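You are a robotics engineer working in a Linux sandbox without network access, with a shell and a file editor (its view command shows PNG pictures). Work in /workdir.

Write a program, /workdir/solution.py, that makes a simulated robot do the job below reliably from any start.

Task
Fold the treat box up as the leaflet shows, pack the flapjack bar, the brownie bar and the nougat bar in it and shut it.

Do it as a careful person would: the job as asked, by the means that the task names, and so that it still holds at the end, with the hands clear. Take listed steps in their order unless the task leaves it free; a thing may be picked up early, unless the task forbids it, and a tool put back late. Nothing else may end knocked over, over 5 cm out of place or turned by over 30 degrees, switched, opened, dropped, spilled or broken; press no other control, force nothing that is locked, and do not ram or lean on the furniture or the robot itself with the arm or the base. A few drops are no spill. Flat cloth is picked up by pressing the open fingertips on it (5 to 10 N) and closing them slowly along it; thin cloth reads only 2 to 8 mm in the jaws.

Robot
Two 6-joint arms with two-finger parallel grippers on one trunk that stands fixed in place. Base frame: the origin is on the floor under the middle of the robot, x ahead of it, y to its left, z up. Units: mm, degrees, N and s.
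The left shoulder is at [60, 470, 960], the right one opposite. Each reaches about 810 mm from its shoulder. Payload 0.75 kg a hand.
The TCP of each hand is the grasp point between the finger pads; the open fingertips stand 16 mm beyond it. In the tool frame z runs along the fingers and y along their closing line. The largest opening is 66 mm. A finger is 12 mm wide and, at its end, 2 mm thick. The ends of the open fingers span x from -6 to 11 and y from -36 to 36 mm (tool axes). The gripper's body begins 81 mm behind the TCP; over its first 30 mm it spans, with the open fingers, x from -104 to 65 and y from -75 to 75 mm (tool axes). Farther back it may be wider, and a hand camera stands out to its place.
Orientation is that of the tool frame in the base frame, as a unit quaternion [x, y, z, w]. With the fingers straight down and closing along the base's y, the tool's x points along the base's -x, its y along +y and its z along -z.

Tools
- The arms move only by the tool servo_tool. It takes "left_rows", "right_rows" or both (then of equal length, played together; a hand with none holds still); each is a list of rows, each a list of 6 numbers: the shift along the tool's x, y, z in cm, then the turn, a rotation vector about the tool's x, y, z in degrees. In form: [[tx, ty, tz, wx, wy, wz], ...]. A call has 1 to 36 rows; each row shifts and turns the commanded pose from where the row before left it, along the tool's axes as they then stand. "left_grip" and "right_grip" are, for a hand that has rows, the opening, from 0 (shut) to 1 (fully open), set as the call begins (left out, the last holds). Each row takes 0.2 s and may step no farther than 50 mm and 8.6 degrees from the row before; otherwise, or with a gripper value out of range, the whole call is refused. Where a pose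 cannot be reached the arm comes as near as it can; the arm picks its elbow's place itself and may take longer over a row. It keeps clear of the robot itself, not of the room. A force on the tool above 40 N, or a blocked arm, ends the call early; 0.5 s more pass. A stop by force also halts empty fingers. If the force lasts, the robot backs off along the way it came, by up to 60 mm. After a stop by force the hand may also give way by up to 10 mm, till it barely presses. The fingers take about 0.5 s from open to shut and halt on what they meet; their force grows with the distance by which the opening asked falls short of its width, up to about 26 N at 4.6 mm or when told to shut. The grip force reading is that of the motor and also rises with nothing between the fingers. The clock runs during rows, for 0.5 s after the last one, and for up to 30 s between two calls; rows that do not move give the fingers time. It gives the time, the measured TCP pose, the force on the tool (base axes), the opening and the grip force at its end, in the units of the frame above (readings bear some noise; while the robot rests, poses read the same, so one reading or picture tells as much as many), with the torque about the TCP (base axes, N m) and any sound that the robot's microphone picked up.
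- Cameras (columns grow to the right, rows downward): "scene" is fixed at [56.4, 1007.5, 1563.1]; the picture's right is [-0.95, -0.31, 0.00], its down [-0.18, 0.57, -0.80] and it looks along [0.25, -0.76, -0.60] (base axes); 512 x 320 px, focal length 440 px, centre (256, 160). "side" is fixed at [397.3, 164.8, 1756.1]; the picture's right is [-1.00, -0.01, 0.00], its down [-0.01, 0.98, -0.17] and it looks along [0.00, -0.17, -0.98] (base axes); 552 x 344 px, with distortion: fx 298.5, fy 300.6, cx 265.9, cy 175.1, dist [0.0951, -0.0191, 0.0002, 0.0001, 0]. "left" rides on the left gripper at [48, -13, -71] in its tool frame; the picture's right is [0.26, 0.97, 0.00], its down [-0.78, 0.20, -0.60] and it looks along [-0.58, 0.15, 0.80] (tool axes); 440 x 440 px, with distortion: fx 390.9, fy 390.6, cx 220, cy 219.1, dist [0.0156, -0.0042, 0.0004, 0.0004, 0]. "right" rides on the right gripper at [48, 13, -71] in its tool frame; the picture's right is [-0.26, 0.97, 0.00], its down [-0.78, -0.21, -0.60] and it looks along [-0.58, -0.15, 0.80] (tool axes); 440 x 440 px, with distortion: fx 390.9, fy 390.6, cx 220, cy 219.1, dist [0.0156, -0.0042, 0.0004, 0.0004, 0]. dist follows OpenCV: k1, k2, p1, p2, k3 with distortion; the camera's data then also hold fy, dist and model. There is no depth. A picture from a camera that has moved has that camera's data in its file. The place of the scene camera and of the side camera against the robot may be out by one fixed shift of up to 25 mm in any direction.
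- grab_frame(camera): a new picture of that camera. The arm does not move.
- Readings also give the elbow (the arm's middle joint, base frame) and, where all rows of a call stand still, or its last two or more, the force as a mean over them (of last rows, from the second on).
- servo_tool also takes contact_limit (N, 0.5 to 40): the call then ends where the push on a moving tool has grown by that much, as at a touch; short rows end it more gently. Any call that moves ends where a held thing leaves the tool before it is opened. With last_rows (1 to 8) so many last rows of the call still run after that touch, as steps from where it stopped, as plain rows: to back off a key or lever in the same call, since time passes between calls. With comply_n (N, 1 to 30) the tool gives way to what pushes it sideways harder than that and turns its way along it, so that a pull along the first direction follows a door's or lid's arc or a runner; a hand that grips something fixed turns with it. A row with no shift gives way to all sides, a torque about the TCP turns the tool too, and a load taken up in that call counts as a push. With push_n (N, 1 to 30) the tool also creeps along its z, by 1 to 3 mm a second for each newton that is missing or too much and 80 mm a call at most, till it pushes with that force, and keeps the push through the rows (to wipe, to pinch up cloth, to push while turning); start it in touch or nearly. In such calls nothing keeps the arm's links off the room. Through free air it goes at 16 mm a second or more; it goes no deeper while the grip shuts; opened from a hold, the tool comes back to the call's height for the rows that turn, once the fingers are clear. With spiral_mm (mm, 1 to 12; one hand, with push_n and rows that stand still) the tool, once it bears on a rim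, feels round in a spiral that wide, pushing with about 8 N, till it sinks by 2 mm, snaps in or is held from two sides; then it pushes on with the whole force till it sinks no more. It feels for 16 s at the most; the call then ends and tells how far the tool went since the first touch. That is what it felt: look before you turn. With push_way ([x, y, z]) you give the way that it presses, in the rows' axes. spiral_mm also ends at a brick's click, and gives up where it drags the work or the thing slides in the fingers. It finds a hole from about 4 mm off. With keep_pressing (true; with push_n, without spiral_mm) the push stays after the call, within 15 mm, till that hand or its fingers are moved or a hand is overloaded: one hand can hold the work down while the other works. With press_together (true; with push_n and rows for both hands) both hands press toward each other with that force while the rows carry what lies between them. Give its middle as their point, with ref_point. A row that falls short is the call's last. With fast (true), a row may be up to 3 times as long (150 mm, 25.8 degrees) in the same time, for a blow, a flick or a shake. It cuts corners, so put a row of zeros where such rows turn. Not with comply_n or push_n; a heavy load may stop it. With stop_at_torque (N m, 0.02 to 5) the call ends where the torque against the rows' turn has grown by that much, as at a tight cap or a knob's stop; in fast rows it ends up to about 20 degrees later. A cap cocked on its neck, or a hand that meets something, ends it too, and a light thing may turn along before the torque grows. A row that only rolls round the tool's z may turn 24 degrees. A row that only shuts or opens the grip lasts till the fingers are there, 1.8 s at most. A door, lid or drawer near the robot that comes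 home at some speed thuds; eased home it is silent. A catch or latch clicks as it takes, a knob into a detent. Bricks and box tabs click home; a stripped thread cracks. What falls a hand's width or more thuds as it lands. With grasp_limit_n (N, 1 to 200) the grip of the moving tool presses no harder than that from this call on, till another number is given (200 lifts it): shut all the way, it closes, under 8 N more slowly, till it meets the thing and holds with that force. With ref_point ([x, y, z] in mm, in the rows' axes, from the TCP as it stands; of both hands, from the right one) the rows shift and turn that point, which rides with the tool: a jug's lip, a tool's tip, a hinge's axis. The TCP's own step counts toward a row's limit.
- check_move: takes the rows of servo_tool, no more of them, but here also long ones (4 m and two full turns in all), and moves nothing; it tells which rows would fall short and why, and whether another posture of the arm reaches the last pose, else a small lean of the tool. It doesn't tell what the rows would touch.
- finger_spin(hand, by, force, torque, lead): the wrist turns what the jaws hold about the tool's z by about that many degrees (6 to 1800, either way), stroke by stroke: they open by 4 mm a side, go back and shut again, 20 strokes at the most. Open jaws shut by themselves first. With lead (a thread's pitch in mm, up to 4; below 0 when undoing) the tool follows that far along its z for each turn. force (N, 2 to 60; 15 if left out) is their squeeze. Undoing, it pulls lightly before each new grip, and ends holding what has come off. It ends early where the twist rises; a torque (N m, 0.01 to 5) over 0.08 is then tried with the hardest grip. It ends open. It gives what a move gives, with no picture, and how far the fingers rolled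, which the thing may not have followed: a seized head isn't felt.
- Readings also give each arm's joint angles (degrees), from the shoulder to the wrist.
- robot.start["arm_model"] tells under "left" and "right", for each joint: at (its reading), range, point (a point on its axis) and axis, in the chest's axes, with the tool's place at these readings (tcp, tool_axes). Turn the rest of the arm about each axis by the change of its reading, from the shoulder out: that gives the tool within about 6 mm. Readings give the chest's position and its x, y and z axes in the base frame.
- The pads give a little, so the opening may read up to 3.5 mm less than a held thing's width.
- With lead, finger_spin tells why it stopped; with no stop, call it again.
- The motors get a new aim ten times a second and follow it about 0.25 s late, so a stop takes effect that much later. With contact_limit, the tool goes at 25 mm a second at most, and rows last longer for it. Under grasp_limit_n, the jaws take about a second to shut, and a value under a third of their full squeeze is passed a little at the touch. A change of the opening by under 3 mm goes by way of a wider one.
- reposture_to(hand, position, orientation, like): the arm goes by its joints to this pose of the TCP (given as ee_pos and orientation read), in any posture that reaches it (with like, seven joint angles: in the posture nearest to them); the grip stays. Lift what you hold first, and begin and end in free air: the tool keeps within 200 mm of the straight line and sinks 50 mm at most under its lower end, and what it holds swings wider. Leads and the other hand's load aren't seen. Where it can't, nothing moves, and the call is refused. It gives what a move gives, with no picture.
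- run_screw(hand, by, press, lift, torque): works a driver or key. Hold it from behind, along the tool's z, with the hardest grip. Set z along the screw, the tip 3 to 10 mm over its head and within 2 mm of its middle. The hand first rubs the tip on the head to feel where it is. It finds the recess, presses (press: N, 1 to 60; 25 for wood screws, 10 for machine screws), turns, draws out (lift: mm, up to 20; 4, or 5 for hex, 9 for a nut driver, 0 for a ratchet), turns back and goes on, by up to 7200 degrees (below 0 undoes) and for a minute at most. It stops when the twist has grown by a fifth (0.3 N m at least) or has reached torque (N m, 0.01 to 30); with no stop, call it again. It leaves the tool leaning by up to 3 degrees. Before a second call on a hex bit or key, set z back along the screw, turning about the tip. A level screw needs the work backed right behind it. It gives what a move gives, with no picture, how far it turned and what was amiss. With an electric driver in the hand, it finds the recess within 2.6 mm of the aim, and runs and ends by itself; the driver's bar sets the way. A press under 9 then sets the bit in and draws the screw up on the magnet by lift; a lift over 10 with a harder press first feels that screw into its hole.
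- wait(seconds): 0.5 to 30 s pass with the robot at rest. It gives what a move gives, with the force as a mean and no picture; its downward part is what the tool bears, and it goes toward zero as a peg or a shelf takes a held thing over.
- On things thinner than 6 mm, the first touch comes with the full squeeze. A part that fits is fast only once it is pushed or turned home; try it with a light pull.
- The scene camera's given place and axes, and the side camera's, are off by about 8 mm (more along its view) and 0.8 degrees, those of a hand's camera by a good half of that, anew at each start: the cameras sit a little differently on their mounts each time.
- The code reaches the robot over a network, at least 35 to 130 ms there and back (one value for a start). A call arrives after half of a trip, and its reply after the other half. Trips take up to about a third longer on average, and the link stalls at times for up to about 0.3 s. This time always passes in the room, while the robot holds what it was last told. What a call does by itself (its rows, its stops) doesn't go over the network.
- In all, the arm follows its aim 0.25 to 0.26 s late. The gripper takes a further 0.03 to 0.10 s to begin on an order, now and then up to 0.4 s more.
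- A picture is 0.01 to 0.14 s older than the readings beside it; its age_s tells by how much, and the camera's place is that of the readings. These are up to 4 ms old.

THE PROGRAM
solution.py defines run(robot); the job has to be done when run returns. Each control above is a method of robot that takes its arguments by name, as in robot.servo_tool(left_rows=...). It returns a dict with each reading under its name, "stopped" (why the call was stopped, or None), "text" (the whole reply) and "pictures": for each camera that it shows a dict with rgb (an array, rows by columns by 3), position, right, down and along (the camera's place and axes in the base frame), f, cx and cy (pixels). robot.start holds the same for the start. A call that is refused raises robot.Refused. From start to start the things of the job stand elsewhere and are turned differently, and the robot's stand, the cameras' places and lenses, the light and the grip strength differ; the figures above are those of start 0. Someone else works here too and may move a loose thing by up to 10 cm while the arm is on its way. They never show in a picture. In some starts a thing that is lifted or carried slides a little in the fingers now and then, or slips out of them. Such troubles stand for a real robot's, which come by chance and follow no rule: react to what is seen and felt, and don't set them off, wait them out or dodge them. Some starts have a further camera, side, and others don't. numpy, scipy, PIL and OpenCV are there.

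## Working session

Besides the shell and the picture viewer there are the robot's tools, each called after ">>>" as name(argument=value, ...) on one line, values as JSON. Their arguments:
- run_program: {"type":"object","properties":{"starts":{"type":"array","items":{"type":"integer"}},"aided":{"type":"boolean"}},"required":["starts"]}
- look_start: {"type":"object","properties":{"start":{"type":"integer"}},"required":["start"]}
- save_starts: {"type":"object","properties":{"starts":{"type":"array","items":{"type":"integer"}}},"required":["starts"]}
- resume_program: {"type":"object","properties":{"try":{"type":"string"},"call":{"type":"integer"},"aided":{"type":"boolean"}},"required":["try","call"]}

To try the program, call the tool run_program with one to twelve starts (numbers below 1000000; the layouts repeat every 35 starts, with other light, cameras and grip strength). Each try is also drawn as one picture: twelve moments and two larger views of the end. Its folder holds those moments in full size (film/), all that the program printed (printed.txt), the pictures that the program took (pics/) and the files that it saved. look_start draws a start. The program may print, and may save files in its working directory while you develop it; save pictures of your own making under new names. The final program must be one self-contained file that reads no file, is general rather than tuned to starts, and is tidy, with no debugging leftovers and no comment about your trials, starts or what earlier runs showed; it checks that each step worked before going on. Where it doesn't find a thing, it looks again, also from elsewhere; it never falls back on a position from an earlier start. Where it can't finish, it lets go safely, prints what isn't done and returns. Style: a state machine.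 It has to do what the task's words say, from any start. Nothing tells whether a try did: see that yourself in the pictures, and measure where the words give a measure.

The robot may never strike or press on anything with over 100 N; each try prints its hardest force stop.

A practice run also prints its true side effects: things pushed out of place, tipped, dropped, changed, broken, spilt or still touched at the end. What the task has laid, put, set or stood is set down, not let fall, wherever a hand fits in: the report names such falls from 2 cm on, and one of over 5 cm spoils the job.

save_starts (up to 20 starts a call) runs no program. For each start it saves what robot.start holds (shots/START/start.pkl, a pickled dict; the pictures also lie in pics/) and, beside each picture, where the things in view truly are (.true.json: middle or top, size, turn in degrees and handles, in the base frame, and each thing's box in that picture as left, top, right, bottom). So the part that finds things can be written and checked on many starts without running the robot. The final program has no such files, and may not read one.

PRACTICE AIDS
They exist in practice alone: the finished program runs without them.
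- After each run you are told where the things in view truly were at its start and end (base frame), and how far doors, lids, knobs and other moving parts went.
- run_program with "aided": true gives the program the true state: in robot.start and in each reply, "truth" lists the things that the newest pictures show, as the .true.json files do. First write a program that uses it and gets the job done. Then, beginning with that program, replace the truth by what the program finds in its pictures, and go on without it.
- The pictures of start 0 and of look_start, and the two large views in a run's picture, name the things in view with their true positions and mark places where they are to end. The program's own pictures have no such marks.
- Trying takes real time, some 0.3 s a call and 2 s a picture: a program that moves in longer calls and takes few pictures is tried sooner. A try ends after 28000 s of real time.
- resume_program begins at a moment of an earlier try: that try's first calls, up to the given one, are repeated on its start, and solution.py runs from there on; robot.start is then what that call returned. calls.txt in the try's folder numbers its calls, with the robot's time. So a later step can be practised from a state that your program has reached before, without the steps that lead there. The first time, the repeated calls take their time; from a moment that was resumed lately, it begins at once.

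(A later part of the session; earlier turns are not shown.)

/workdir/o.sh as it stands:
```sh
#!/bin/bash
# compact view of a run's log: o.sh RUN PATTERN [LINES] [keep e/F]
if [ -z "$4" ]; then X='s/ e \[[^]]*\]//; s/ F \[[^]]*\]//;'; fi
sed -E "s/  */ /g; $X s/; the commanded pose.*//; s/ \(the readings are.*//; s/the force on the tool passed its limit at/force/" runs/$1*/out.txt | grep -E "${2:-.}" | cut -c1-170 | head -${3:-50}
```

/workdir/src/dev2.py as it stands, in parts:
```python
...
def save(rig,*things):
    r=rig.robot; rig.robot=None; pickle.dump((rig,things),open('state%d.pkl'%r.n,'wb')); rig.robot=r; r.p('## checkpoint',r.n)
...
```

```bash
cd /workdir && cat src/kin.py src/motion.py src/boxmodel.py
```

```text
from collections import namedtuple
from itertools import product

import numpy as np
import cv2
from scipy.spatial.distance import cdist
from scipy.spatial.transform import Rotation as Rot

# ---------------------------------------------------------------- geometry

def rot_x(deg):
    c, s = np.cos(np.radians(deg)), np.sin(np.radians(deg))
    return np.array([[1, 0, 0], [0, c, -s], [0, s, c]])


def rot_y(deg):
    c, s = np.cos(np.radians(deg)), np.sin(np.radians(deg))
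    return np.array([[c, 0, s], [0, 1, 0], [-s, 0, c]])


def rot_z(deg):
    c, s = np.cos(np.radians(deg)), np.sin(np.radians(deg))
    return np.array([[c, -s, 0], [s, c, 0], [0, 0, 1]])


def rot_vec(deg3):
    return cv2.Rodrigues(np.radians(np.asarray(deg3, float)))[0]


def vec_of(R):
    return np.degrees(Rot.from_matrix(R).as_rotvec())


def unit(v):
    v = np.asarray(v, float)
    return v / max(np.linalg.norm(v), 1e-12)


def frame(p=(0, 0, 0), R=None):
    T = np.eye(4)
    T[:3, 3] = p
    if R is not None:
        T[:3, :3] = R
    return T


def inverse(T):
    return frame(-T[:3, :3].T @ T[:3, 3], T[:3, :3].T)


def apply(T, pts):
    return np.asarray(pts, float) @ T[:3, :3].T + T[:3, 3]


def wrap(deg):
    return (deg + 180.0) % 360.0 - 180.0


def blend(A, B, s):
    turn = vec_of(A[:3, :3].T @ B[:3, :3])
    return frame(A[:3, 3] + s * (B[:3, 3] - A[:3, 3]), A[:3, :3] @ rot_vec(s * turn))


def gap_between(A, B):
    return np.linalg.norm(A[:3, 3] - B[:3, 3]), np.linalg.norm(vec_of(A[:3, :3].T @ B[:3, :3]))


# ---------------------------------------------------------------- kinematics

UPPER_ARM = np.array([59.55, 0.0, 300.0])
FOREARM = 300.0
HAND = 199.74
JOINT_LOW = np.array([-175.0, -104.0, 2.0, -175.0, -105.0, -175.0])
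JOINT_HIGH = np.array([175.0, 70.0, 178.0, 175.0, 126.0, 175.0])
JOINT_SIGN = {'left': np.array([-1, 1, 1, -1, 1, -1.0]), 'right': np.ones(6)}
SHOULDER = {'left': np.array([60.0, 470.0, 960.0]), 'right': np.array([60.0, -470.0, 960.0])}


def read_joints(reply, hand):
    return np.delete(np.array(reply[hand + '_joint angles'], float), 2) * JOINT_SIGN[hand]


def arm_chain(shoulder, q):
    """The tool frame, and a point on and the direction of each joint's axis."""
    R0 = rot_z(q[0])
    R1 = R0 @ rot_y(q[1])
    elbow = shoulder + R1 @ UPPER_ARM
    R2 = R1 @ rot_y(q[2] - 90)
    wrist = elbow + R2[:, 0] * FOREARM
    R3 = R2 @ rot_x(q[3])
    R4 = R3 @ rot_y(q[4])
    tool = frame(wrist + R4[:, 0] * HAND, R4 @ rot_x(q[5]) @ rot_y(90))
    points = np.array([shoulder, shoulder, elbow, wrist, wrist, wrist])
    axes = np.array([R0[:, 2], R0[:, 1], R0[:, 1], R2[:, 0], R3[:, 1], R4[:, 0]])
    return tool, points, axes


def arm_joints(shoulder, T, near=None):
    """Joint angles for a tool frame (elbow up), or None where it is out of reach."""
    w = T[:3, 3] - HAND * T[:3, 2] - shoulder
    reach, upper = np.linalg.norm(w), np.linalg.norm(UPPER_ARM)
    if reach > upper + FOREARM - 1e-3:
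        return None
    offset = np.degrees(np.arctan2(UPPER_ARM[0], UPPER_ARM[2]))
    at_shoulder = np.degrees(np.arccos((upper ** 2 + reach ** 2 - FOREARM ** 2) / (2 * upper * reach)))
    at_elbow = np.degrees(np.arccos((upper ** 2 + FOREARM ** 2 - reach ** 2) / (2 * upper * FOREARM)))
    q0 = np.degrees(np.arctan2(w[1], w[0]))
    q1 = np.degrees(np.arctan2(np.hypot(w[0], w[1]), w[2])) - at_shoulder - offset
    q2 = 180 - at_elbow + offset
    W = (rot_z(q0) @ rot_y(q1 + q2 - 90)).T @ T[:3, :3] @ rot_y(-90)
    q4 = np.degrees(np.arccos(np.clip(W[0, 0], -1, 1)))
    q3 = np.degrees(np.arctan2(W[1, 0], -W[2, 0]))
    q5 = np.degrees(np.arctan2(W[0, 1], W[0, 2]))
    q = np.array([q0, q1, q2, q3, q4, q5])
    if near is not None:
        other = np.array([q0, q1, q2, wrap(q3 + 180), -q4, wrap(q5 + 180)])
        if np.abs(other - near).sum() < np.abs(q - near).sum():
            return other
    return q
from kin import *

# ---------------------------------------------------------------- arms

TABLE = 740.0
FULL_GAP = 66.0
TIP = np.array([3.5, 0.0, 16.4])                              # between the fingertips, tool frame
STIFFNESS = np.array([86.0, 305.0, 300.0, 80.0, 88.0, 20.0])  # N m per radian
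NO_FORCE = (0.0, 0.0, 0.0)


class Trouble(Exception):
    """A step cannot go on as planned."""


def gravity_load(tool, points, axes):
    """Torque (N m) that the arm's own weight puts on each joint."""
    masses = [(2, 0.8, points[2]), (3, 0.6, (points[2] + points[3]) / 2), (6, 0.9, (points[3] + tool[:3, 3]) / 2)]
    return sum(-0.00981 * kg * np.cross(axes, place - points)[:, 2] * (np.arange(6) < joints)
               for joints, kg, place in masses)


class Arm:
    """One soft arm: its readings, its commanded pose and what has been learnt of its errors."""

    def __init__(self, name, reply):
        self.name = name
        self.shoulder = SHOULDER[name]
        self.errors = np.zeros(15)      # shoulder shift, joint offsets, camera shift, camera turn
        self.lag = np.array([0.2, 0.72, 0.48, 0.13, 0.1, 0.33])   # degrees that a joint trails its aim
        self.sag = np.array([0.0, 0.13, 0.15, 0.2, 0.2, 0.0])     # degrees per N m of the arm's weight
        self.doubt = np.diag(np.r_[np.zeros(6), 0.05, 0.1, 0.14, 0.05, 0.05, 0.05, 0, 0.03, 0.05, 0.15, 0.15, 0] ** 2)
        self.read(reply)
        self.restart()

    def read(self, reply):
        q = read_joints(reply, self.name)
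        tool, points, axes = arm_chain(self.shoulder, q)
        miss = np.array(reply[self.name + '_ee_pos']) - tool[:3, 3]
        J = np.radians(np.cross(axes[:3], tool[:3, 3] - points[:3])).T
        q[:3] += 0.6 * np.linalg.solve(J.T @ J + np.eye(3), J.T @ miss)
        self.q = q
        self.gap = reply[self.name + '_finger_gap']
        self.squeeze = reply[self.name + '_grip_force']

    def restart(self, sunk=1.0):
        """Guess the commanded pose from the readings and the share of its sag by which the arm has sunk."""
        self.aim = self.q - sunk * self.sag * gravity_load(*arm_chain(self.shoulder, self.q))
        self.commanded = arm_chain(self.shoulder, self.aim)[0]
        self.pivot = self.commanded[:3, 3].copy()
        self.doubt[:6], self.doubt[:, :6] = 0, 0
        self.doubt[:6, :6] = np.diag([3.0, 3.0, 4.0, 0.5, 0.5, 0.5]) ** 2
        self.goal, self.goal_q = self.pose, self.q.copy()
        self.way, self.force, self.trim = np.zeros(6), np.zeros(3), np.zeros(3)

    def chain(self, q, errors=None):
        """Where the arm truly is at these readings."""
        errors = self.errors if errors is None else errors
        return arm_chain(self.shoulder + errors[:3], q + errors[3:9])

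    @property
    def pose(self):
        return self.chain(self.q)[0]

    def joints_for(self, T):
        """The readings at which the tool truly is at T, or None."""
        q = arm_joints(self.shoulder + self.errors[:3], T)
        if q is None:
            return None
        q = q - self.errors[3:9]
        q[5] = wrap(q[5])
        return None if (q < JOINT_LOW).any() or (q > JOINT_HIGH).any() else q

    def rows_to(self, T, force):
        """Rows that bring the tool to T while its tips press with that force."""
        q = self.joints_for(frame(self.trim) @ T)
        if q is None:
            raise Trouble('the %s arm cannot reach %s' % (self.name, np.round(T[:3, 3])))
        self.way = np.clip(self.way + (q - self.goal_q) / 0.05, -1, 1)
        self.goal, self.goal_q, self.force = T, q, np.asarray(force, float)
        tool, points, axes = arm_chain(self.shoulder, q)
        torque = np.cross(axes, apply(tool, TIP) - points) @ self.force / 1000
        self.aim = q + np.degrees(torque / STIFFNESS) + self.lag * self.way - self.sag * gravity_load(tool, points, axes)
        begin = self.commanded
        target = arm_chain(self.shoulder, np.clip(self.aim, JOINT_LOW + 0.3, JOINT_HIGH - 0.3))[0]
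        far, turn = gap_between(begin, target)
        parts, rows = int(max(far / 49, turn / 8.5)) + 1, []
        for i in range(parts):
            there = blend(begin, target, (i + 1) / parts)
            step = inverse(self.commanded) @ there
            self.commanded = there
            rows.append([float(v) for v in np.r_[step[:3, 3] / 10, vec_of(step[:3, :3])]])
        return rows

    def learn(self):
        """After a move through free air: refine the commanded pose, the joints' lag and their sag.

        Tells whether the arm was where it was expected.
        """
        tool, points, axes = arm_chain(self.shoulder, self.q)
        J = np.r_[np.radians(np.cross(axes, tool[:3, 3] - points)).T, axes.T]
        carried = np.eye(6)
        carried[:3, 3:] = np.radians(np.cross(np.eye(3), tool[:3, 3] - self.pivot)).T
        H = np.c_[carried, -J * self.way, J * gravity_load(tool, points, axes)]
        miss = J @ (self.q - self.goal_q)
        noise = np.diag([1.0, 1.0, 1.0, 0.4, 0.4, 0.4]) ** 2
        expected = miss @ np.linalg.solve(H @ self.doubt @ H.T + noise, miss) < 60
        if not expected:
            self.pivot, H[:, :6] = tool[:3, 3], np.eye(6)
            self.doubt[:6, :6] += 400 * noise
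        gain = np.linalg.solve(H @ self.doubt @ H.T + noise, H @ self.doubt).T
        change = gain @ miss
        self.doubt -= gain @ H @ self.doubt
        self.doubt[:6, :6] += np.diag([0.1, 0.1, 0.1, 0.01, 0.01, 0.01]) ** 2
        self.commanded = frame(self.pivot + change[:3], rot_vec(change[3:6])) @ frame(-self.pivot) @ self.commanded
        self.lag += change[6:12]
        self.sag += change[12:]
        return expected


# ---------------------------------------------------------------- the hand's shape

def hand_axes(along, closing):
    """The tool's axes with the fingers pointing along one direction and closing along another."""
    z = unit(along)
    y = unit(np.asarray(closing, float) - z * np.dot(closing, z))
    return np.array([np.cross(y, z), y, z]).T


def leaning(heading, lean, roll):
    """The tool's axes with the fingers pointing down and toward a heading; with no roll the camera is on top."""
    return rot_z(heading) @ rot_y(-lean) @ rot_x(180) @ rot_z(roll)


def finger_corners(side, gap, back=0.0):
    """Corners (tool frame) of a finger's section so far behind its tip."""
    return np.array([[x, side * (gap / 2 + y), TIP[2] - back]
                     for x in (-1.3 - 0.38 * back, 8.4 + 0.3 * back) for y in (0.096 * back, 2.5 + 0.42 * back)])


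def finger_room(T, gap, points):
    """How far the nearest of some points is from the fingers."""
    x, y, z = apply(inverse(T), points).T
    back, out = TIP[2] - z, np.abs(y) - gap / 2
    return np.max([-back, back - 97, -1.3 - 0.38 * back - x, x - 8.4 - 0.3 * back,
                   0.096 * back - out, out - 2.5 - 0.42 * back], axis=0).min(initial=100)


def tip_pose(place, R, side=0, gap=0.0):
    """The tool pose with the lowest corner of a fingertip (side 0: of both) at the height of a place, right over it."""
    corners = np.concatenate([finger_corners(s, gap) for s in ((side,) if side else (1, -1))]) @ R.T
    middle = R @ (TIP + [0, side * gap / 2, 0])
    return frame(np.asarray(place, float) - [middle[0], middle[1], corners[:, 2].min()], R)


HAND_BALLS = np.array([[0, 57, -99, 18], [0, -57, -99, 18], [0, 25, -103, 24], [0, -25, -103, 24],
                       [-80, 0, -105, 27], [-45, 0, -115, 24], [50, 13, -82, 17], [50, -13, -82, 17],
                       [0, 0, -140, 36], [0, 0, -175, 34]], float)


def arm_balls(arm, q):
    """Balls (centre and radius) that hold the hand, but for its fingertips, and the forearm."""
    tool, points, _ = arm.chain(q)
    forearm = points[3] + np.linspace(0, 1, 7)[:, None] * (points[2] - points[3])
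    return np.c_[np.r_[apply(tool, HAND_BALLS[:, :3]), forearm], np.r_[HAND_BALLS[:, 3], np.full(7, 34.0)]]
from motion import *

# ---------------------------------------------------------------- the box
# Box frame: origin in the middle of the base's card, x toward the right side, y toward the lid.

CARD = 3.0


def mirrored(outline):
    return [(-x, y) for x, y in outline[::-1]]


def both_halves(half):
    return half + mirrored(half)


def box_panels():
    """For each panel of the flat blank: its parent, its hinge (x toward the parent) and its outline."""
    panels = {'base': (None, (0, 0), 0, both_halves([(96.5, -86.6), (96.5, 86.6)])),
              'front wall': ('base', (0, -86.6), 90, both_halves([(98, -134.6), (98, -86.6)])),
              'wall top': ('front wall', (0, -134.6), 90, both_halves([(93.7, -141.4), (93.7, -134.6)])),
              'inner wall': ('wall top', (0, -141.4), 90, both_halves(
                  [(35.3, -187.5), (37, -190.5), (69, -190.5), (70.7, -187.5), (90.7, -187.5), (93.3, -141.4)])),
              'back wall': ('base', (0, 86.6), -90, both_halves([(96.5, 86.6), (96.5, 134.7)])),
              'lid': ('back wall', (0, 134.7), -90, both_halves([(91.9, 134.7), (91.9, 297.7)])),
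              'lid flap': ('lid', (0, 297.7), -90, both_halves([(88, 297.7), (77, 337.5)]))}
    for hand, s in (('right', 1), ('left', -1)):
        for name, parent, (x, y), heading, outline in (
                ('side', 'base', (96.5, 0), 90 + 90 * s, [(96.5, -84), (144.7, -84), (144.7, 84), (96.5, 84)]),
                ('front ear', hand + ' side', (121.2, -83.2), 90,
                 [(99.7, -143.2), (132.7, -143.2), (142.7, -123.2), (142.7, -83.2), (99.7, -83.2)]),
                ('back ear', hand + ' side', (121.2, 83.2), -90,
                 [(99.7, 83.2), (142.7, 83.2), (142.7, 118.3), (132.7, 138.3), (99.7, 138.3)]),
                ('lid wing', 'lid', (91.9, 230), 90 + 90 * s,
                 [(91.9, 141), (98.5, 142.5), (110, 149.5), (122, 166), (132, 186), (132, 275), (91.9, 291)])):
            panels[hand + ' ' + name] = (parent, (s * x, y), heading, outline if s > 0 else mirrored(outline))
    return {name: Panel(parent, frame([*hinge, 0], rot_z(heading)), np.c_[np.array(outline, float), np.zeros(len(outline))])
            for name, (parent, hinge, heading, outline) in panels.items()}


Panel = namedtuple('Panel', 'parent hinge outline')
PANELS = box_panels()
CREASES = list(PANELS)[1:]


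def panel_frames(pose, angles):
    """For each panel, the frame that takes its flat outline to where it is."""
    frames = {'base': pose}
    for name in CREASES:
        parent, hinge, _ = PANELS[name]
        frames[name] = frames[parent] @ hinge @ frame(R=rot_y(angles[name])) @ inverse(hinge)
    return frames


def panel_length(name):
    return -apply(inverse(PANELS[name].hinge), PANELS[name].outline)[:, 0].min()


def spread_points(outline, step=15.0):
    """Points along an outline and along smaller copies of it."""
    rings = [outline.mean(0) + share * (outline - outline.mean(0)) for share in (1, 0.66, 0.33)]
    return np.concatenate([np.linspace(a, b, int(np.linalg.norm(b - a) / step) + 1, endpoint=False)
                           for ring in rings for a, b in zip(ring, np.roll(ring, -1, 0))])


PANEL_POINTS = {name: spread_points(panel.outline) for name, panel in PANELS.items()}


class Box:
    """Where the box is thought to lie and how far each crease is folded."""

    def __init__(self):
        self.place = np.zeros(3)        # x, y and turn
        self.angles = dict.fromkeys(CREASES, 0.0)

    @property
    def pose(self):
        return frame([self.place[0], self.place[1], TABLE + CARD / 2], rot_z(self.place[2]))

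    def hinge(self, name):
        return panel_frames(self.pose, self.angles)[PANELS[name].parent] @ PANELS[name].hinge

    def raised_points(self, **changes):
        """Points on the panels that are off the table."""
        frames = panel_frames(self.pose, {**self.angles, **changes})
        points = np.concatenate([apply(frames[name], PANEL_POINTS[name]) for name in PANELS])
        return points[points[:, 2] > TABLE + 12]
```

```bash
cd /workdir && cat src/rig.py src/fold.py src/dev2.py
```

```text
from boxmodel import *

# ---------------------------------------------------------------- moving

CRUISE = TABLE + 95.0       # height of the fingertips on the way from place to place
NOTHING = np.zeros((0, 4))


def lifted(T, by):
    return frame([0, 0, by]) @ T


def as_balls(points, radius=2.0):
    return np.c_[points, np.full(len(points), radius)]


def swept(arm, poses):
    """The room that an arm takes up in a run of poses."""
    return np.concatenate([arm_balls(arm, arm.joints_for(T)) for T in poses]) + [0, 0, 0, 8]


class Rig:
    """Both arms, and what they have to keep clear of."""

    def __init__(self, robot):
        self.robot = robot
        self.left, self.right = self.arms = [Arm(name, robot.start) for name in ('left', 'right')]
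        self.leaflet = np.zeros((0, 3))     # points on the leaflet's face
        self.sounds = ''

    def other(self, arm):
        return self.right if arm is self.left else self.left

    def take(self, reply):
        for arm in self.arms:
            arm.read(reply)
        self.slipped = 'held thing' in (reply['stopped'] or '')

    def wait(self, seconds):
        before = [arm.pose for arm in self.arms]
        self.take(self.robot.wait(seconds=float(seconds)))
        for arm, pose in zip(self.arms, before):
            if gap_between(pose, arm.pose)[0] > 5:
                arm.restart(0.4)

    def play(self, runs, **options):
        """Take each arm through its run of poses and forces, a row each. Tells whether there was no stop."""
        for arm, run in runs.items():
            if any(arm.joints_for(frame(arm.trim) @ T) is None for T, _ in run):
                raise Trouble('the %s arm cannot reach %s' % (arm.name, np.round(run[-1][0][:3, 3])))
        rows = {arm: [row for T, force in run for row in arm.rows_to(T, force)] for arm, run in runs.items()}
        count = max(map(len, rows.values()))
        for i in range(0, count, 36):
            reply = self.robot.servo_tool(**options, **{
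                arm.name + '_rows': (rows[arm] + [[0.0] * 6] * count)[i:min(i + 36, count)] for arm in runs})
            self.take(reply)
            if reply['stopped']:
                for arm in self.arms:
                    arm.restart()
                return False
        return True

    def move(self, arm, *targets, step=25.0, turn=7.0, force=NO_FORCE, still=0, gap=None, **options):
        """Go in straight lines through the targets, the push of the fingertips changing to the force given."""
        poses, last = [], arm.goal
        for T in targets:
            far, angle = gap_between(last, T)
            parts = int(max(far / step, angle / turn) - 1e-6) + 1
            poses += [blend(last, T, (i + 1) / parts) for i in range(parts)]
            last = T
        change = np.asarray(force, float) - arm.force
        ramp = int(np.linalg.norm(change) / 8) + 1
        poses += [last] * (max(ramp - len(poses), 0) + still)
        if gap is not None:
            options[arm.name + '_grip'] = float(np.clip(gap / FULL_GAP, 0, 1))
        return self.play({arm: [(T, arm.force + change * min(1, (i + 1) / ramp)) for i, T in enumerate(poses)]}, **options)

    def work(self, arm, *targets, **options):
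        """A move that goes on where card slides in the jaws. Such a stop also ends the other hand's push."""
        other = self.other(arm)
        pose, force = other.goal, other.force
        for _ in range(3):
            if self.move(arm, *targets, **options):
                return True
            if not self.slipped or (force.any() and not self.move(other, pose, force=force)):
                break
            targets = targets[-1:]
        return False

    def settle(self, arm, within=0.8):
        """In free air: work off what the tool lacks of its goal."""
        for _ in range(3):
            lack = apply(arm.goal, TIP) - apply(arm.pose, TIP)
            if not within < np.linalg.norm(lack) < 10:
                return
            arm.trim = arm.trim + 0.8 * lack
            self.move(arm)

    def room(self, arm, q, obstacles):
        """How far the hand and forearm keep from the table, the stand, the leaflet and further obstacles (balls)."""
        balls = arm_balls(arm, q)
        others = np.r_[as_balls(self.leaflet, 10), obstacles]
        gaps = np.c_[balls[:, 2] - TABLE - CARD, np.hypot(np.maximum(balls[:, 0] - 200, 0), np.maximum(balls[:, 2] - 835, 0)),
                     cdist(balls[:, :3], others[:, :3]) - others[:, 3]]
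        return (gaps.min(1) - balls[:, 3]).min()

    def strain(self, arm, poses, obstacles=NOTHING):
        """How near a run of poses comes to the arm's limits and to obstacles: 0 is easy, inf is impossible."""
        worst, last = 0.0, None
        for T in poses:
            q = arm.joints_for(T)
            if q is None or (last is not None and np.abs(q - last).max() > 100):
                return np.inf
            margins = [(67 - q[1]) / 8, (q[2] - 22) / 15, (q[4] - 10) / 20, (122 - q[4]) / 10,
                       (150 - abs(q[3])) / 40, (170 - abs(q[5])) / 25]
            if min(margins) >= 0:
                margins.append(self.room(arm, q, obstacles) / 15)
            if min(margins) < 0:
                return np.inf
            worst, last = max(worst, (np.maximum(1 - np.array(margins), 0) ** 2).sum()), q
        return worst

    def easiest(self, arm, ways, obstacles=NOTHING):
        """Of some ways (cost, poses), the poses of the one that suits the arm best."""
        best, least = None, np.inf
        for cost, poses in sorted(ways, key=lambda way: way[0]):
            if cost >= least:
                break
            cost += self.strain(arm, [lifted(poses[0], max(CRUISE - poses[0][2, 3] + 15, 0)), *poses], obstacles)
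            if cost < least:
                best, least = poses, cost
        if best is None:
            raise Trouble('the %s arm finds no posture for its move' % arm.name)
        return best

    def travel(self, arm, T, gap=None, height=CRUISE):
        """Go up, across by the joints and down to T."""
        arm.trim = np.zeros(3)
        ends = [lifted(X, max(height - apply(X, TIP)[2], 0)) for X in (arm.goal, T)]
        begin, end = [arm.joints_for(X) for X in ends]
        if begin is None or end is None:
            raise Trouble('the %s arm has no way to %s' % (arm.name, np.round(T[:3, 3])))
        parts = int(np.max(np.abs(end - begin) / [4, 5, 5, 7, 7, 7])) + 1
        way = [arm.chain(begin + (end - begin) * (i + 1) / parts)[0] for i in range(parts)]
        way = [lifted(X, max(height - apply(X, TIP)[2], 0)) for X in way]
        if gap_between(arm.goal, ends[0])[0] > 20:
            self.move(arm, ends[0])
            if not arm.learn():
                self.note('UNEXPECTED up %s %s' % (arm.q - arm.goal_q, arm.q), arm)
        if not self.move(arm, ends[0], *way, T, step=45, turn=8, gap=gap):
            raise Trouble('the %s arm met something on its way' % arm.name)
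        if not arm.learn():
            self.note('UNEXPECTED %s %s' % (arm.q - arm.goal_q, arm.q), arm)
            self.move(arm, T)

    def park(self, arm, height=CRUISE):
        side = np.sign(arm.shoulder[1])
        rest = arm.chain(np.array([-side * 12.0, 5, 85, 0, 75, 0]))[0]
        if gap_between(arm.goal, rest)[0] > 30:
            self.travel(arm, rest, FULL_GAP, height)
from rig import *

# ---------------------------------------------------------------- folding a crease with one hand

LEVEL = -3.0                # the lean with one fingertip on the card and the other on the table
MOST_LEAN = 50.0
FLAT = 6.0
SLIDING = 40.0              # a panel this steep to the closing line slides along the finger
SET_TIME = 5.0


def springs_back_to(angle):
    return 0.62 * (angle - 8.7)


def overfold_for(angle):
    return angle / 0.62 + 8.7


class Crease:
    """A hand astride a crease that lies on the table.

    One fingertip (the anchor) presses on the card beside the crease. The other takes the panel
    along as the hand leans over the anchor and closes.
    """

    def __init__(self, arm, hinge, length, along, side, tilts, most_lean=MOST_LEAN):
        self.arm, self.length, self.side, self.tilts, self.along, self.most_lean = arm, length, side, tilts, along, most_lean
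        self.hinge = hinge @ frame([0, along, 0])

    def pose(self, anchor, lean, gap, height=0.0):
        tilt = np.interp(lean, [10, self.most_lean], self.tilts)
        R = rot_y(lean) @ rot_x(tilt) @ hand_axes([0, 0, -1], [self.side, 0, 0])
        return self.hinge @ tip_pose([anchor, 0, CARD / 2 + height], R, self.side, gap)

    def anchor_now(self):
        return apply(inverse(self.hinge) @ self.arm.pose, TIP + [0, self.side * self.arm.gap / 2, 0])

    def lean_now(self):
        across = self.side * (inverse(self.hinge) @ self.arm.pose)[:3, 1]
        return np.degrees(np.arctan2(-across[2], across[0]))

    def seen_from_anchor(self, anchor, lean, angle):
        """For points on the panel's outer face: how far across the jaws and how far up the fingers they lie."""
        face = np.c_[-np.linspace(0, self.length, 50), np.zeros(50), np.full(50, -CARD / 2)] @ rot_y(angle).T
        local = (face - [anchor, 0, CARD / 2 + 2.5 * np.sin(np.radians(max(lean, 0)))]) @ rot_y(lean)
        return -local[:, 0], local[:, 2]

    def gap_for(self, anchor, lean, angle):
        across, depth = self.seen_from_anchor(anchor, lean, angle)
        return (across - 0.096 * depth)[depth >= min(0, depth.max())].max()

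    def lean_for(self, anchor, angle, depth):
        """The lean at which the panel's edge lies so far up the fingers."""
        across, height = [v[-1] for v in self.seen_from_anchor(anchor, 0, angle)]
        return np.degrees(np.arccos(np.clip(depth / np.hypot(across, height), -1, 1)) - np.arctan2(across, height))


def choose_crease(rig, hinge, length, spots, anchor, leans, obstacles=NOTHING):
    """The arm, the spot along the hinge and the tilt of the hand that suit best."""
    tilts = (0, 10, -10, 20, -20, 30, -30)
    options = sorted(product(tilts, tilts, spots, rig.arms, (1, -1)), key=lambda o: o[0] ** 2 + (o[1] - o[0]) ** 2)
    best, least = None, np.inf
    for first, last, along, arm, side in options:
        cost = (first ** 2 + (last - first) ** 2) / 600
        if cost >= least:
            break
        crease = Crease(arm, hinge, length, along, side, (first, last), leans[-1])
        poses = [crease.pose(anchor, lean, 60 - 0.8 * lean) for lean in leans]
        cost += rig.strain(arm, [lifted(poses[0], CRUISE - TABLE)] + poses, obstacles)
        if cost < least:
            cost += abs(arm.joints_for(poses[0])[5]) / 2000 + abs(along) / 2000
        if cost < least:
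            best, least = crease, cost
    if best is None:
        raise Trouble('no hand can get astride the crease')
    return best


def plan_stroke(crease, angle, top):
    """Where the anchor goes, and the stages (panel's angle, lean, gap) of a stroke."""
    anchor = min(FULL_GAP - 4.5 - crease.length * np.cos(np.radians(min(angle, 90))), 38)
    least = LEVEL if angle < FLAT else 0.0
    depth = min(crease.seen_from_anchor(anchor, least, angle)[1][-1], max(crease.length - 0.7 * anchor - 10, 16))
    lean = least if angle < SLIDING else np.clip(crease.lean_for(anchor, angle, depth + 3), 0, angle - SLIDING)
    while lean > 1 and crease.gap_for(anchor, lean, angle) > FULL_GAP - 5:
        lean -= 1
    stages = [(angle, lean, crease.gap_for(anchor, lean, angle))]
    if angle < SLIDING:
        depth = crease.seen_from_anchor(anchor, lean, angle)[1][-1]
        while lean < (32 if least < 0 else crease.most_lean - 3) and angle < 100:
            angle += 4.0
            lean = max(lean, crease.lean_for(anchor, angle, depth))
            stages.append((angle, lean, crease.gap_for(anchor, lean, angle)))
    else:
        for angle in np.linspace(angle, top, int((top - angle) / 20) + 2)[1:]:
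            most = min(lean + 16, crease.most_lean, max(angle - SLIDING - 15, lean))
            lean = np.clip(crease.lean_for(anchor, angle, depth), lean, most)
            stages.append((angle, lean, crease.gap_for(anchor, lean, angle)))
    return anchor, stages


def fold_stroke(rig, crease, angle, top):
    """Fold a panel on from the angle it has, and hold it there so that the crease sets.

    A low panel's edge is wedged against the finger, so a light squeeze takes it along as far as the hand
    leans. A steep one slides along the finger and follows the closing jaws up to the top.
    """
    arm = crease.arm
    anchor, stages = plan_stroke(crease, angle, top)
    inward = (arm.shoulder - crease.hinge[:3, 3])[:2]
    press = (0, 0, -np.interp(np.linalg.norm(inward), [320, 540], [23, 29]) - 3 * crease.hinge[:2, 0] @ unit(inward)
             + 3 * (angle >= SLIDING))
    _, lean, snug = stages[0]
    wide = min(snug + 9, FULL_GAP)
    begin = crease.pose(anchor, lean, wide)
    rig.travel(arm, begin @ frame([0, 0, -12 - crease.length * np.sin(np.radians(min(angle, 90)))]), wide)
    rig.settle(arm)
    going = rig.move(arm, begin, step=10) and rig.move(arm, force=press)
    if going and angle < FLAT:
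        lean -= np.clip(crease.lean_now() - lean, -1.5, 1.5)
        going = rig.move(arm, crease.pose(anchor, lean, wide), force=press)
    passed = stages[:1]
    if angle < SLIDING:
        going = going and rig.move(arm, crease.pose(anchor, lean, snug - 1), force=press, gap=stages[-1][2] - 8,
                                   grasp_limit_n=14 if angle < FLAT else 8, still=6)
        rig.note('shut %.1f lean %.1f' % (snug, crease.lean_now()), arm)
        going = going and rig.move(arm, *[crease.pose(anchor, lean, gap - 2) for _, lean, gap in stages[1:]], force=press, turn=4)
        passed = stages[::-5][::-1]
    else:
        for reached, lean, gap in stages[1:]:
            if going:
                anchor += np.clip(crease.anchor_now()[0] - anchor, -3, 3) / 2
                gap = crease.gap_for(anchor, lean, reached)
                going = rig.work(arm, crease.pose(anchor, lean, gap), force=press, gap=gap, turn=4, grasp_limit_n=200)
                passed.append((reached, lean, gap))
    rig.note('top %.0f %.0f %.1f' % passed[-1], arm)
    if going:
        rig.wait(SET_TIME)
        rig.note('held', arm)
        rig.move(arm, force=(0, 0, -8))
    for reached, lean, gap in passed[-2::-1] or passed:
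        gap = min(gap + 8, FULL_GAP)
        rig.move(arm, crease.pose(anchor, lean, gap), force=(0, 0, -5), gap=gap, turn=7, grasp_limit_n=200)
        if reached < springs_back_to(passed[-1][0]):
            break
    rig.move(arm, arm.goal, arm.goal @ frame([0, 0, -50]))
    rig.note('released', arm)
"dev harness: logging, truth, checkpoints"
import pickle,copy,time,traceback,os
from rig import *
np.set_printoptions(suppress=True,linewidth=200,precision=1)
SH={'left side':'L','right side':'R','left front ear':'LF','right front ear':'RF','left back ear':'LB','right back ear':'RB','front wall':'F','wall top':'T','inner wall':'I','back wall':'B','lid':'lid','left lid wing':'LW','right lid wing':'RW','lid flap':'flap'}
class Spy:
    def __init__(s,robot):
        s.robot=robot; s.start=robot.start; s.Refused=robot.Refused; s.n=0; s.T={}; s.f=open('out.txt','w'); s.last=s.start; s.upd(s.start)
    def upd(s,r):
        s.seen={t['name']:t for t in r.get('truth',[])}; s.T.update(s.seen)
    def p(s,*a): print(*a,file=s.f,flush=True)
    def __getattr__(s,name):
        f=getattr(s.robot,name)
        def g(**k):
            r=f(**k); s.n+=1; s.upd(r)
            if name!='grab_frame':
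                s.last=r
                extra=[l for l in r['text'].split('\n') if not l.startswith(('left_','right_','left joints allow','right joints allow','chest','clock','stops so'))]
                extra=[l for l in extra if name!='wait' or 'stop' in l or 'back' in l or 'ound' in l or 'click' in l]
                if extra: s.p('   !!',s.n,extra)
            return r
        return g
    def state(s,names=None):
        t=s.seen.get('treat box')
        return ('%s %d%s '%([int(v) for v in t['centre'][:2]],t['yaw'],' tilt%s'%t['tilt'] if t['tilt'] else '') if t else '')+' '.join('%s=%.0f'%(v,s.seen['treat box '+k]['now']) for k,v in SH.items() if 'treat box '+k in s.seen and (abs(s.seen['treat box '+k]['now'])>1.5 if names is None else k in names))
def note(rig,tag,arm=None):
    s=rig.robot
    s.p(s.n,tag,*(['e',apply(arm.pose,TIP)-apply(arm.goal,TIP),'g %.1f/%.0f'%(arm.gap,arm.squeeze),'F',np.round(s.last[arm.name+'_ft_force']).astype(int)] if arm else []),s.state(getattr(rig,'watch',None)))
Rig.note=note
def truth_box(spy,box,cam='side'):
    from scipy.optimize import least_squares
    if cam:
        spy.grab_frame(camera=cam)
    for k in SH:
        if 'treat box '+k in spy.T: box.angles[k]=spy.T['treat box '+k]['now']
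    t=spy.T['treat box']; x0=np.array([*t['centre'][:2],t['yaw']])
    def res(x):
        box.place=x; F=panel_frames(box.pose,box.angles)
        return np.concatenate([x-x0]+[apply(F[k],(PANELS[k].outline.min(0)+PANELS[k].outline.max(0))/2)[:2]-spy.seen['treat box '+k]['centre'][:2] for k in SH if 'treat box '+k in spy.seen])
    box.place=least_squares(res,x0,loss='cauchy').x
def save(rig,*things):
    r=rig.robot; rig.robot=None; pickle.dump((rig,things),open('state%d.pkl'%r.n,'wb')); rig.robot=r; r.p('## checkpoint',r.n)
def load(spy,run,n):
    rig,things=pickle.load(open('/workdir/runs/%s/state%d.pkl'%(run,n),'rb')); rig.robot=spy; spy.n=n; return (rig,*things)
CAL={27:([-8.25,2.32,-1.28,1.26,-.4,.22,-3.65,-2.28,-2.0],[4.61,-2.75,-1.19,-.36,-.18,-.02,1.74,.9,1.7]),4:([-6.03,-1.29,-1.7,.92,-.24,-.1,-2.32,-1.01,-1.9],[-2.84,.27,-.04,.84,.24,-.2,-2.62,-.82,.2])}

def recentre(rig,box,place,drag):
    truth_box(rig.robot,box); d=box.place-place
    if np.hypot(*d[:2])>14 or abs(d[2])>5: drag(rig,box,place); truth_box(rig.robot,box)
```

View /workdir/runs/044_start27/film.png

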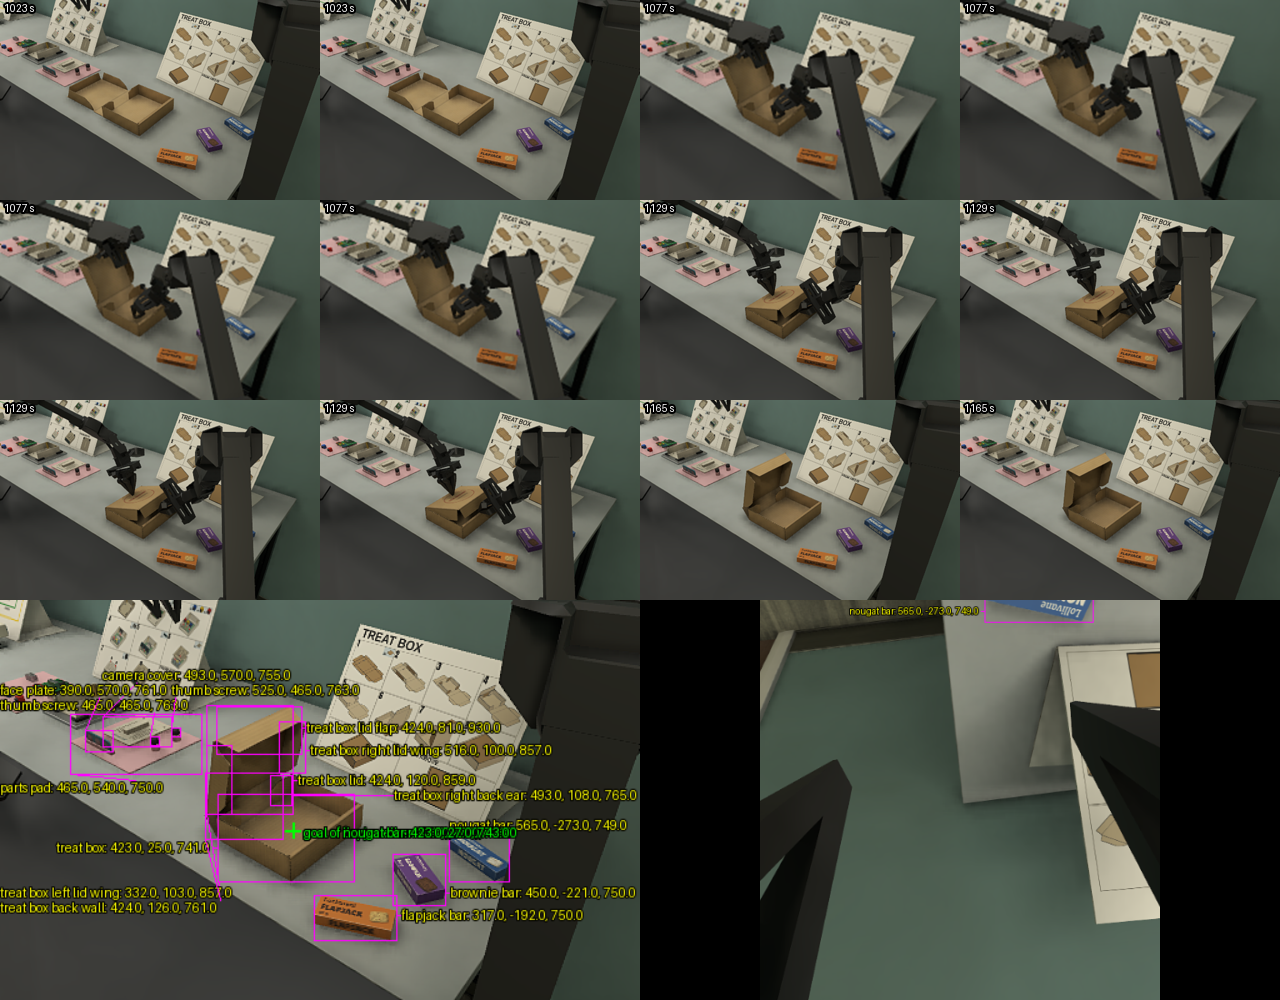

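```bash
cd /workdir && cat src/ears.py src/front.py; ./o.sh 044 "." 40 1; ls runs/044_start27/pics runs/044_start27/film | head -50
```

```text
from fold import *

# ---------------------------------------------------------------- one hand holds the box down, the other folds

HOLD = (0.0, 0.0, -25.0)


def choose_hold(rig, box, arm, spots, obstacles, swings=(0, 25, -25, 50, -50), shift=np.eye(4), clear=10.0):
    """The best pose, with its cost, in which the open fingertips can press on the card at one of the spots."""
    toward, card = box.place[2] - 90 * np.sign(arm.shoulder[1]), box.raised_points()
    options = [(i / 20 + (swing / 90) ** 2 + (lean / 90) ** 2 + roll / 3600, spot, swing, lean, roll)
               for (i, spot), swing, lean, roll in product(enumerate(spots), swings, (10, 20, 28, 35, 42), (0, 180))]
    best, least = None, np.inf
    for cost, spot, swing, lean, roll in sorted(options):
        if cost >= least:
            break
        T = tip_pose(apply(box.pose, [*spot, CARD / 2]), leaning(toward + swing, lean, roll), 0, FULL_GAP)
        cost += rig.strain(arm, [lifted(T, 90), T, shift @ T], obstacles) + max(clear - finger_room(T, FULL_GAP, card), 0) ** 2 / 25
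        if cost < least:
            best, least = T, cost
    return best, least


def choose_pair(rig, box, worker, ways, spots, obstacles, **choices):
    """Of some ways (cost, poses) for the working hand, the best one together with a hold for the other hand."""
    ranked = sorted(((cost + rig.strain(worker, poses[::3] + poses[-1:], obstacles), poses) for cost, poses in ways),
                    key=lambda way: way[0])
    best, least = None, np.inf
    for cost, poses in ranked[:8]:
        if cost >= least:
            break
        taken = np.r_[as_balls(box.raised_points()), swept(worker, poses[::3] + poses[-1:])]
        hold, more = choose_hold(rig, box, rig.other(worker), spots, taken, **choices)
        if cost + more < least:
            best, least = (poses, hold), cost + more
    if best is None:
        raise Trouble('the two hands find no room at the box')
    return best


def hold_down(rig, arm, T, force=HOLD):
    rig.travel(arm, lifted(T, 55), FULL_GAP)
    rig.move(arm, T, step=14)
    rig.move(arm, force=force)


def let_go(rig, arm):
    rig.move(arm, arm.goal, arm.goal, lifted(arm.goal, 70))


def drag_box(rig, box, place):
    """Press on both ends of the box and slide it over the table."""
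    begin, end = box.pose, frame([*place[:2], box.pose[2, 3]], rot_z(place[2]))
    holds = {}
    for arm, ys in ((rig.left, (205, 170, 110)), (rig.right, (-110, -50, -165, -10))):
        spots = [(x, y) for y in ys for x in (0, -40) if y > -80 or box.angles['front wall'] + box.angles['wall top'] < 6]
        holds[arm], _ = choose_hold(rig, box, arm, spots, as_balls(box.raised_points()), shift=end @ inverse(begin))
        if holds[arm] is None:
            raise Trouble('the %s hand cannot slide the box' % arm.name)
    for arm in rig.arms:
        hold_down(rig, arm, holds[arm], (0, 0, -15))
    far, turn = gap_between(begin, end)
    shifts = [blend(begin, end, s) @ inverse(begin) for s in np.linspace(0, 1, int(max(far / 10, turn / 2)) + 2)]
    rig.play({arm: [(shift @ T, np.r_[4 * unit((shifts[-1] @ T - T)[:2, 3]), -15]) for shift in shifts] for arm, T in holds.items()})
    for arm in rig.arms:
        let_go(rig, arm)
    box.place = np.array(place, float)
    rig.note('dragged')


def ear_pose(hinge, angle, R, clear=0.0):
    """The shut fingers against the outer face of a standing ear, and whether it is their tips that touch it."""
    face = hinge @ frame(R=rot_y(angle))
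    spot = apply(face, [-34, 0, -CARD / 2]) - [0, 0, 6]
    T = tip_pose(spot, R)
    corners = np.concatenate([finger_corners(side, 0, back) for back in (0, 30) for side in (1, -1)])
    ahead = (apply(T, corners) - spot) @ face[:3, 2]
    return frame(-face[:3, 2] * (clear + ahead.max())) @ T, ahead.argmax() < len(corners) / 2


def fold_ear(rig, box, name, top):
    """Sweep an ear inward, beyond where it is to stay. The holding hand keeps the side from tipping in."""
    worker = rig.right if 'front' in name else rig.left
    hinge, angle = box.hinge(name), box.angles[name]
    x, y = np.sign(PANELS[name].hinge[:2, 3])
    ways = []
    for swing, lean, roll in product((-35, -10, 15, 40), (15, 28, 40), (0, 45, -45, 90, -90, 135, -135, 180)):
        R = leaning(box.place[2] - y * (90 - x * swing), lean, roll)
        poses, low = zip(*[ear_pose(hinge, a, R) for a in np.linspace(angle, top, 13)])
        ways.append(((lean / 80) ** 2 + abs(roll) / 2000 + 0.15 * low[-4:].count(False), [ear_pose(hinge, angle, R, 9)[0], *poses]))
    poses, hold = choose_pair(rig, box, worker, ways, [(44.5 * x, -y * far) for far in (30, 50, 10, 68)],
                              as_balls(box.raised_points()), swings=(0,), clear=-20)
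    hold_down(rig, rig.other(worker), hold)
    rig.travel(worker, lifted(poses[0], 42), 0)
    if rig.move(worker, *poses, step=8):
        rig.wait(SET_TIME)
        rig.note('ear held', worker)
        rig.move(worker, *poses[:max(int(12 * (springs_back_to(top) - 20 - angle) / (top - angle)), 0) or None:-1])
    rig.move(worker, lifted(worker.goal, 60))
    let_go(rig, rig.other(worker))
    rig.note('ear released', worker)
from ears import *

# ---------------------------------------------------------------- the front wall
# Stages of the inner fingertip: mm inward of the front crease, lean, gap, height; then N inward and N down.

LIFT = [(-112, -14, 0, -3, 0, 5), (-103, -14, 0, -3, 13, 4), (-101, -14, 0, 11, 13, 0), (-96, -18, 0, 24, 12, 1),
        (-88, -22, 0, 37, 9, 2), (-76, -25, 0, 49, 5, 1), (-62, -25, 0, 55, 0, 0), (-65, -27, 0, 24, 0, 0),
        (-53, -30, 0, 29, 4, -2), (-45, -33, 0, 40, 4, -2), (-34, -36, 0, 49, 4, -1)]
RAISE = [(-18, -40, 54, 57, 3, 0), (0, -40, 54, 61, 3, 0), (20, -40, 54, 63, 3, 0), (39, -40, 54, 59, 5, 3)]
PINCH = [(gap * np.cos(np.radians(lean)) - 2, lean, gap, 13 - gap * np.sin(np.radians(lean)), 3, 6)
         for lean, gap in ((-38, 54), (-25, 43), (-16, 33), (-8, 22), (0, 12))]


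def roll_front(rig, box):
    """Sweep the front wall up and its inner wall over the ears, then pinch the two till the tabs click."""
    arm, hinge = rig.right, box.hinge('front wall')
    stages = LIFT + RAISE + PINCH
    ways = []
    for side, tilt in product((1, -1), (0, 10, -10, 20, -20)):
        crease = Crease(arm, hinge, 0, 0, side, (tilt, tilt))
        ways.append(((tilt / 25) ** 2, [crease.pose(*stage[:4]) for stage in stages]))
    poses, hold = choose_pair(rig, box, arm, ways, [(x, y) for y in (35, 50) for x in (0, -30, 30)], NOTHING)
    hold_down(rig, rig.left, hold, (0, 0, -28))
    rig.travel(arm, lifted(poses[0], 15), 0)
    for T, (_, _, gap, _, inward, down) in zip(poses[:-4], stages):
        rig.work(arm, T, step=5, gap=gap, force=hinge[:3, :3] @ (inward, 0, -down))
        rig.note('stage %d' % gap, arm)
    rig.work(arm, *poses[-4:], turn=7, gap=0, grasp_limit_n=10, force=hinge[:3, :3] @ (2, 0, -4), still=2)
    rig.note('pinched', arm)
    rig.move(arm, gap=0, grasp_limit_n=200, still=4)
    rig.note('hard', arm)
    pivot = hinge @ frame([6, 0, 14])
    for rock in (-7, -14, 0, 5):
        rig.work(arm, pivot @ frame(R=rot_y(rock)) @ inverse(pivot) @ poses[-1], turn=2, still=2)
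        rig.note('rock %d' % rock, arm)
    rig.robot.grab_frame(camera='left')
    rig.move(arm, gap=30, still=2)
    rig.note('opened', arm)
    rig.move(arm, lifted(arm.goal, 60))
    let_go(rig, rig.left)
    rig.note('front released', arm)


def bear_on_front(rig, box, force, along=0.0):
    """Press on top of the front wall with the underside of the right hand's shut fingers."""
    arm, hinge = rig.right, box.hinge('front wall')
    T, = rig.easiest(arm, [(abs(tilt) / 30, [Crease(arm, hinge, 0, along, side, (tilt, tilt)).pose(24, -45, 0, 42)])
                           for side in (1, -1) for tilt in (0, 15, -15)])
    rig.travel(arm, lifted(T, 20), 0)
    rig.move(arm, T, step=5)
    rig.move(arm, force=(0, 0, -force), still=3)
566 flap held e [ 1.1 1. -1.3] g 2.0/30 F [-5 4 4] [421, 55] 1 LB=88 lid=-0 LW=91 RW=92 flap=96
568 raised e [ 0.9 5.3 -0.7] g 2.0/30 F [-6 9 2] [422, 55] 1 LB=88 B=50 lid=14 LW=91 RW=92 flap=83
572 back released e [ 0.7 -0.3 -2.7] g 65.5/0 F [ 1 -1 -4] [422, 55] 1 LB=88 RB=88 B=16 lid=-2 LW=91 flap=89
## checkpoint 574
579 lid 0 e [ 0.5 -1. 0.4] g 0.0/22 F [ 5 2 -6] [422, 55] 1 lid=-2 LW=91 RW=92 flap=89
580 lid 1 e [ 0.1 -0.3 -0.9] g 0.0/22 F [-1 2 -5] [422, 55] 1 tilt1 LB=88 RB=88 lid=6 LW=91 RW=92 flap=89
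581 lid 2 e [ 0.9 1.9 -0.6] g 0.0/22 F [-1 2 -5] [422, 55] 1 tilt1 LB=88 RB=88 lid=8 LW=91 RW=92 flap=89
582 lid 3 e [ 0.8 2.3 -2.7] g 0.0/21 F [-6 3 2] [422, 55] 1 tilt1 RB=88 B=58 lid=8 LW=91 RW=92 flap=89
583 lid 4 e [ 1.1 2.3 -3.5] g 0.0/21 F [-7 4 2] [422, 55] 1 tilt1 LB=88 RB=88 B=68 lid=8 LW=91 RW=92 flap=89
584 lid 5 e [ 2.7 4. -2.9] g 0.0/22 F [-7 6 1] [422, 55] 1 tilt1 LB=90 RB=90 B=90 lid=11 LW=91 RW=92 flap=89
585 lid 6 e [ 3.7 2.9 -2.5] g 0.0/22 F [-8 7 1] [422, 55] 1 tilt1 LB=90 RB=90 B=91 lid=44 LW=91 RW=92 flap=89
586 lid 7 e [ 4.9 4.1 -1.7] g 0.0/22 F [-7 8 1] [422, 55] 1 LB=90 RB=90 B=90 lid=59 LW=91 RW=92 flap=89
589 lid 8 e [ 2.4 -1.7 2.7] g 0.0/22 F [-7 6 4] [420, 38] 1 LB=90 RB=90 B=90 lid=61 LW=91 RW=92 flap=89
590 lid 9 e [ 2.7 -2.2 4.9] g 0.0/22 F [-4 6 10] [420, 38] 1 LB=90 RB=90 B=91 lid=69 LW=91 RW=92 flap=97
591 lid 10 e [ 3.1 -1.2 14.4] g 0.0/22 F [-13 14 21] [420, 38] 1 LB=94 RB=94 B=91 lid=69 LW=91 RW=92 flap=97
593 pressed e [ 5.3 -2.2 14.6] g 0.0/22 F [-8 11 24] [422, 38] 1 LB=103 RB=103 B=91 lid=68 LW=91 RW=92 flap=98
596 pressed e [0. 0. 0.] g 0.0/22 F [-2 4 20] [424, 37] 0 LB=90 RB=90 B=88 lid=86 LW=91 RW=92 flap=120
597 lid released e [ -9.6 6.4 -25.5] g 0.0/22 F [-2 2 -4] [423, 38] 0 LB=89 RB=89 B=75 lid=58 LW=91 RW=92 flap=96
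599 UNEXPECTED up [-0.3 2. 0.9 0.1 0.5 0.7] [-39.6 28.5 77.5 -18.1 64.5 -28.2] e [ -7.5 2.7 -24.8] g 0.0/22 F [-1 1 -3] [423, 28] -1 RB=88 B=57 lid=56 LW=91 RW=92 flap=96
## checkpoint 603
runs/044_start27/film:
00_1023s.png
01_1023s.png
02_1077s.png
03_1077s.png
04_1077s.png
05_1077s.png
06_1129s.png
07_1129s.png
08_1129s.png
09_1129s.png
10_1165s.png
11_1165s.png

runs/044_start27/pics:
626_side.json
626_side.png
641_side.json
641_side.png
661_scene.json
661_scene.png
670_side.json
670_side.png
```

```bash
cd /workdir && python -c "
from PIL import Image
a=Image.open('runs/044_start27/pics/661_scene.png'); print(a.size)
a=a.crop((130,90,330,240)).resize((1000,750),Image.LANCZOS); a.save('tmp/a.png')"
```

```text
(512, 320)
```

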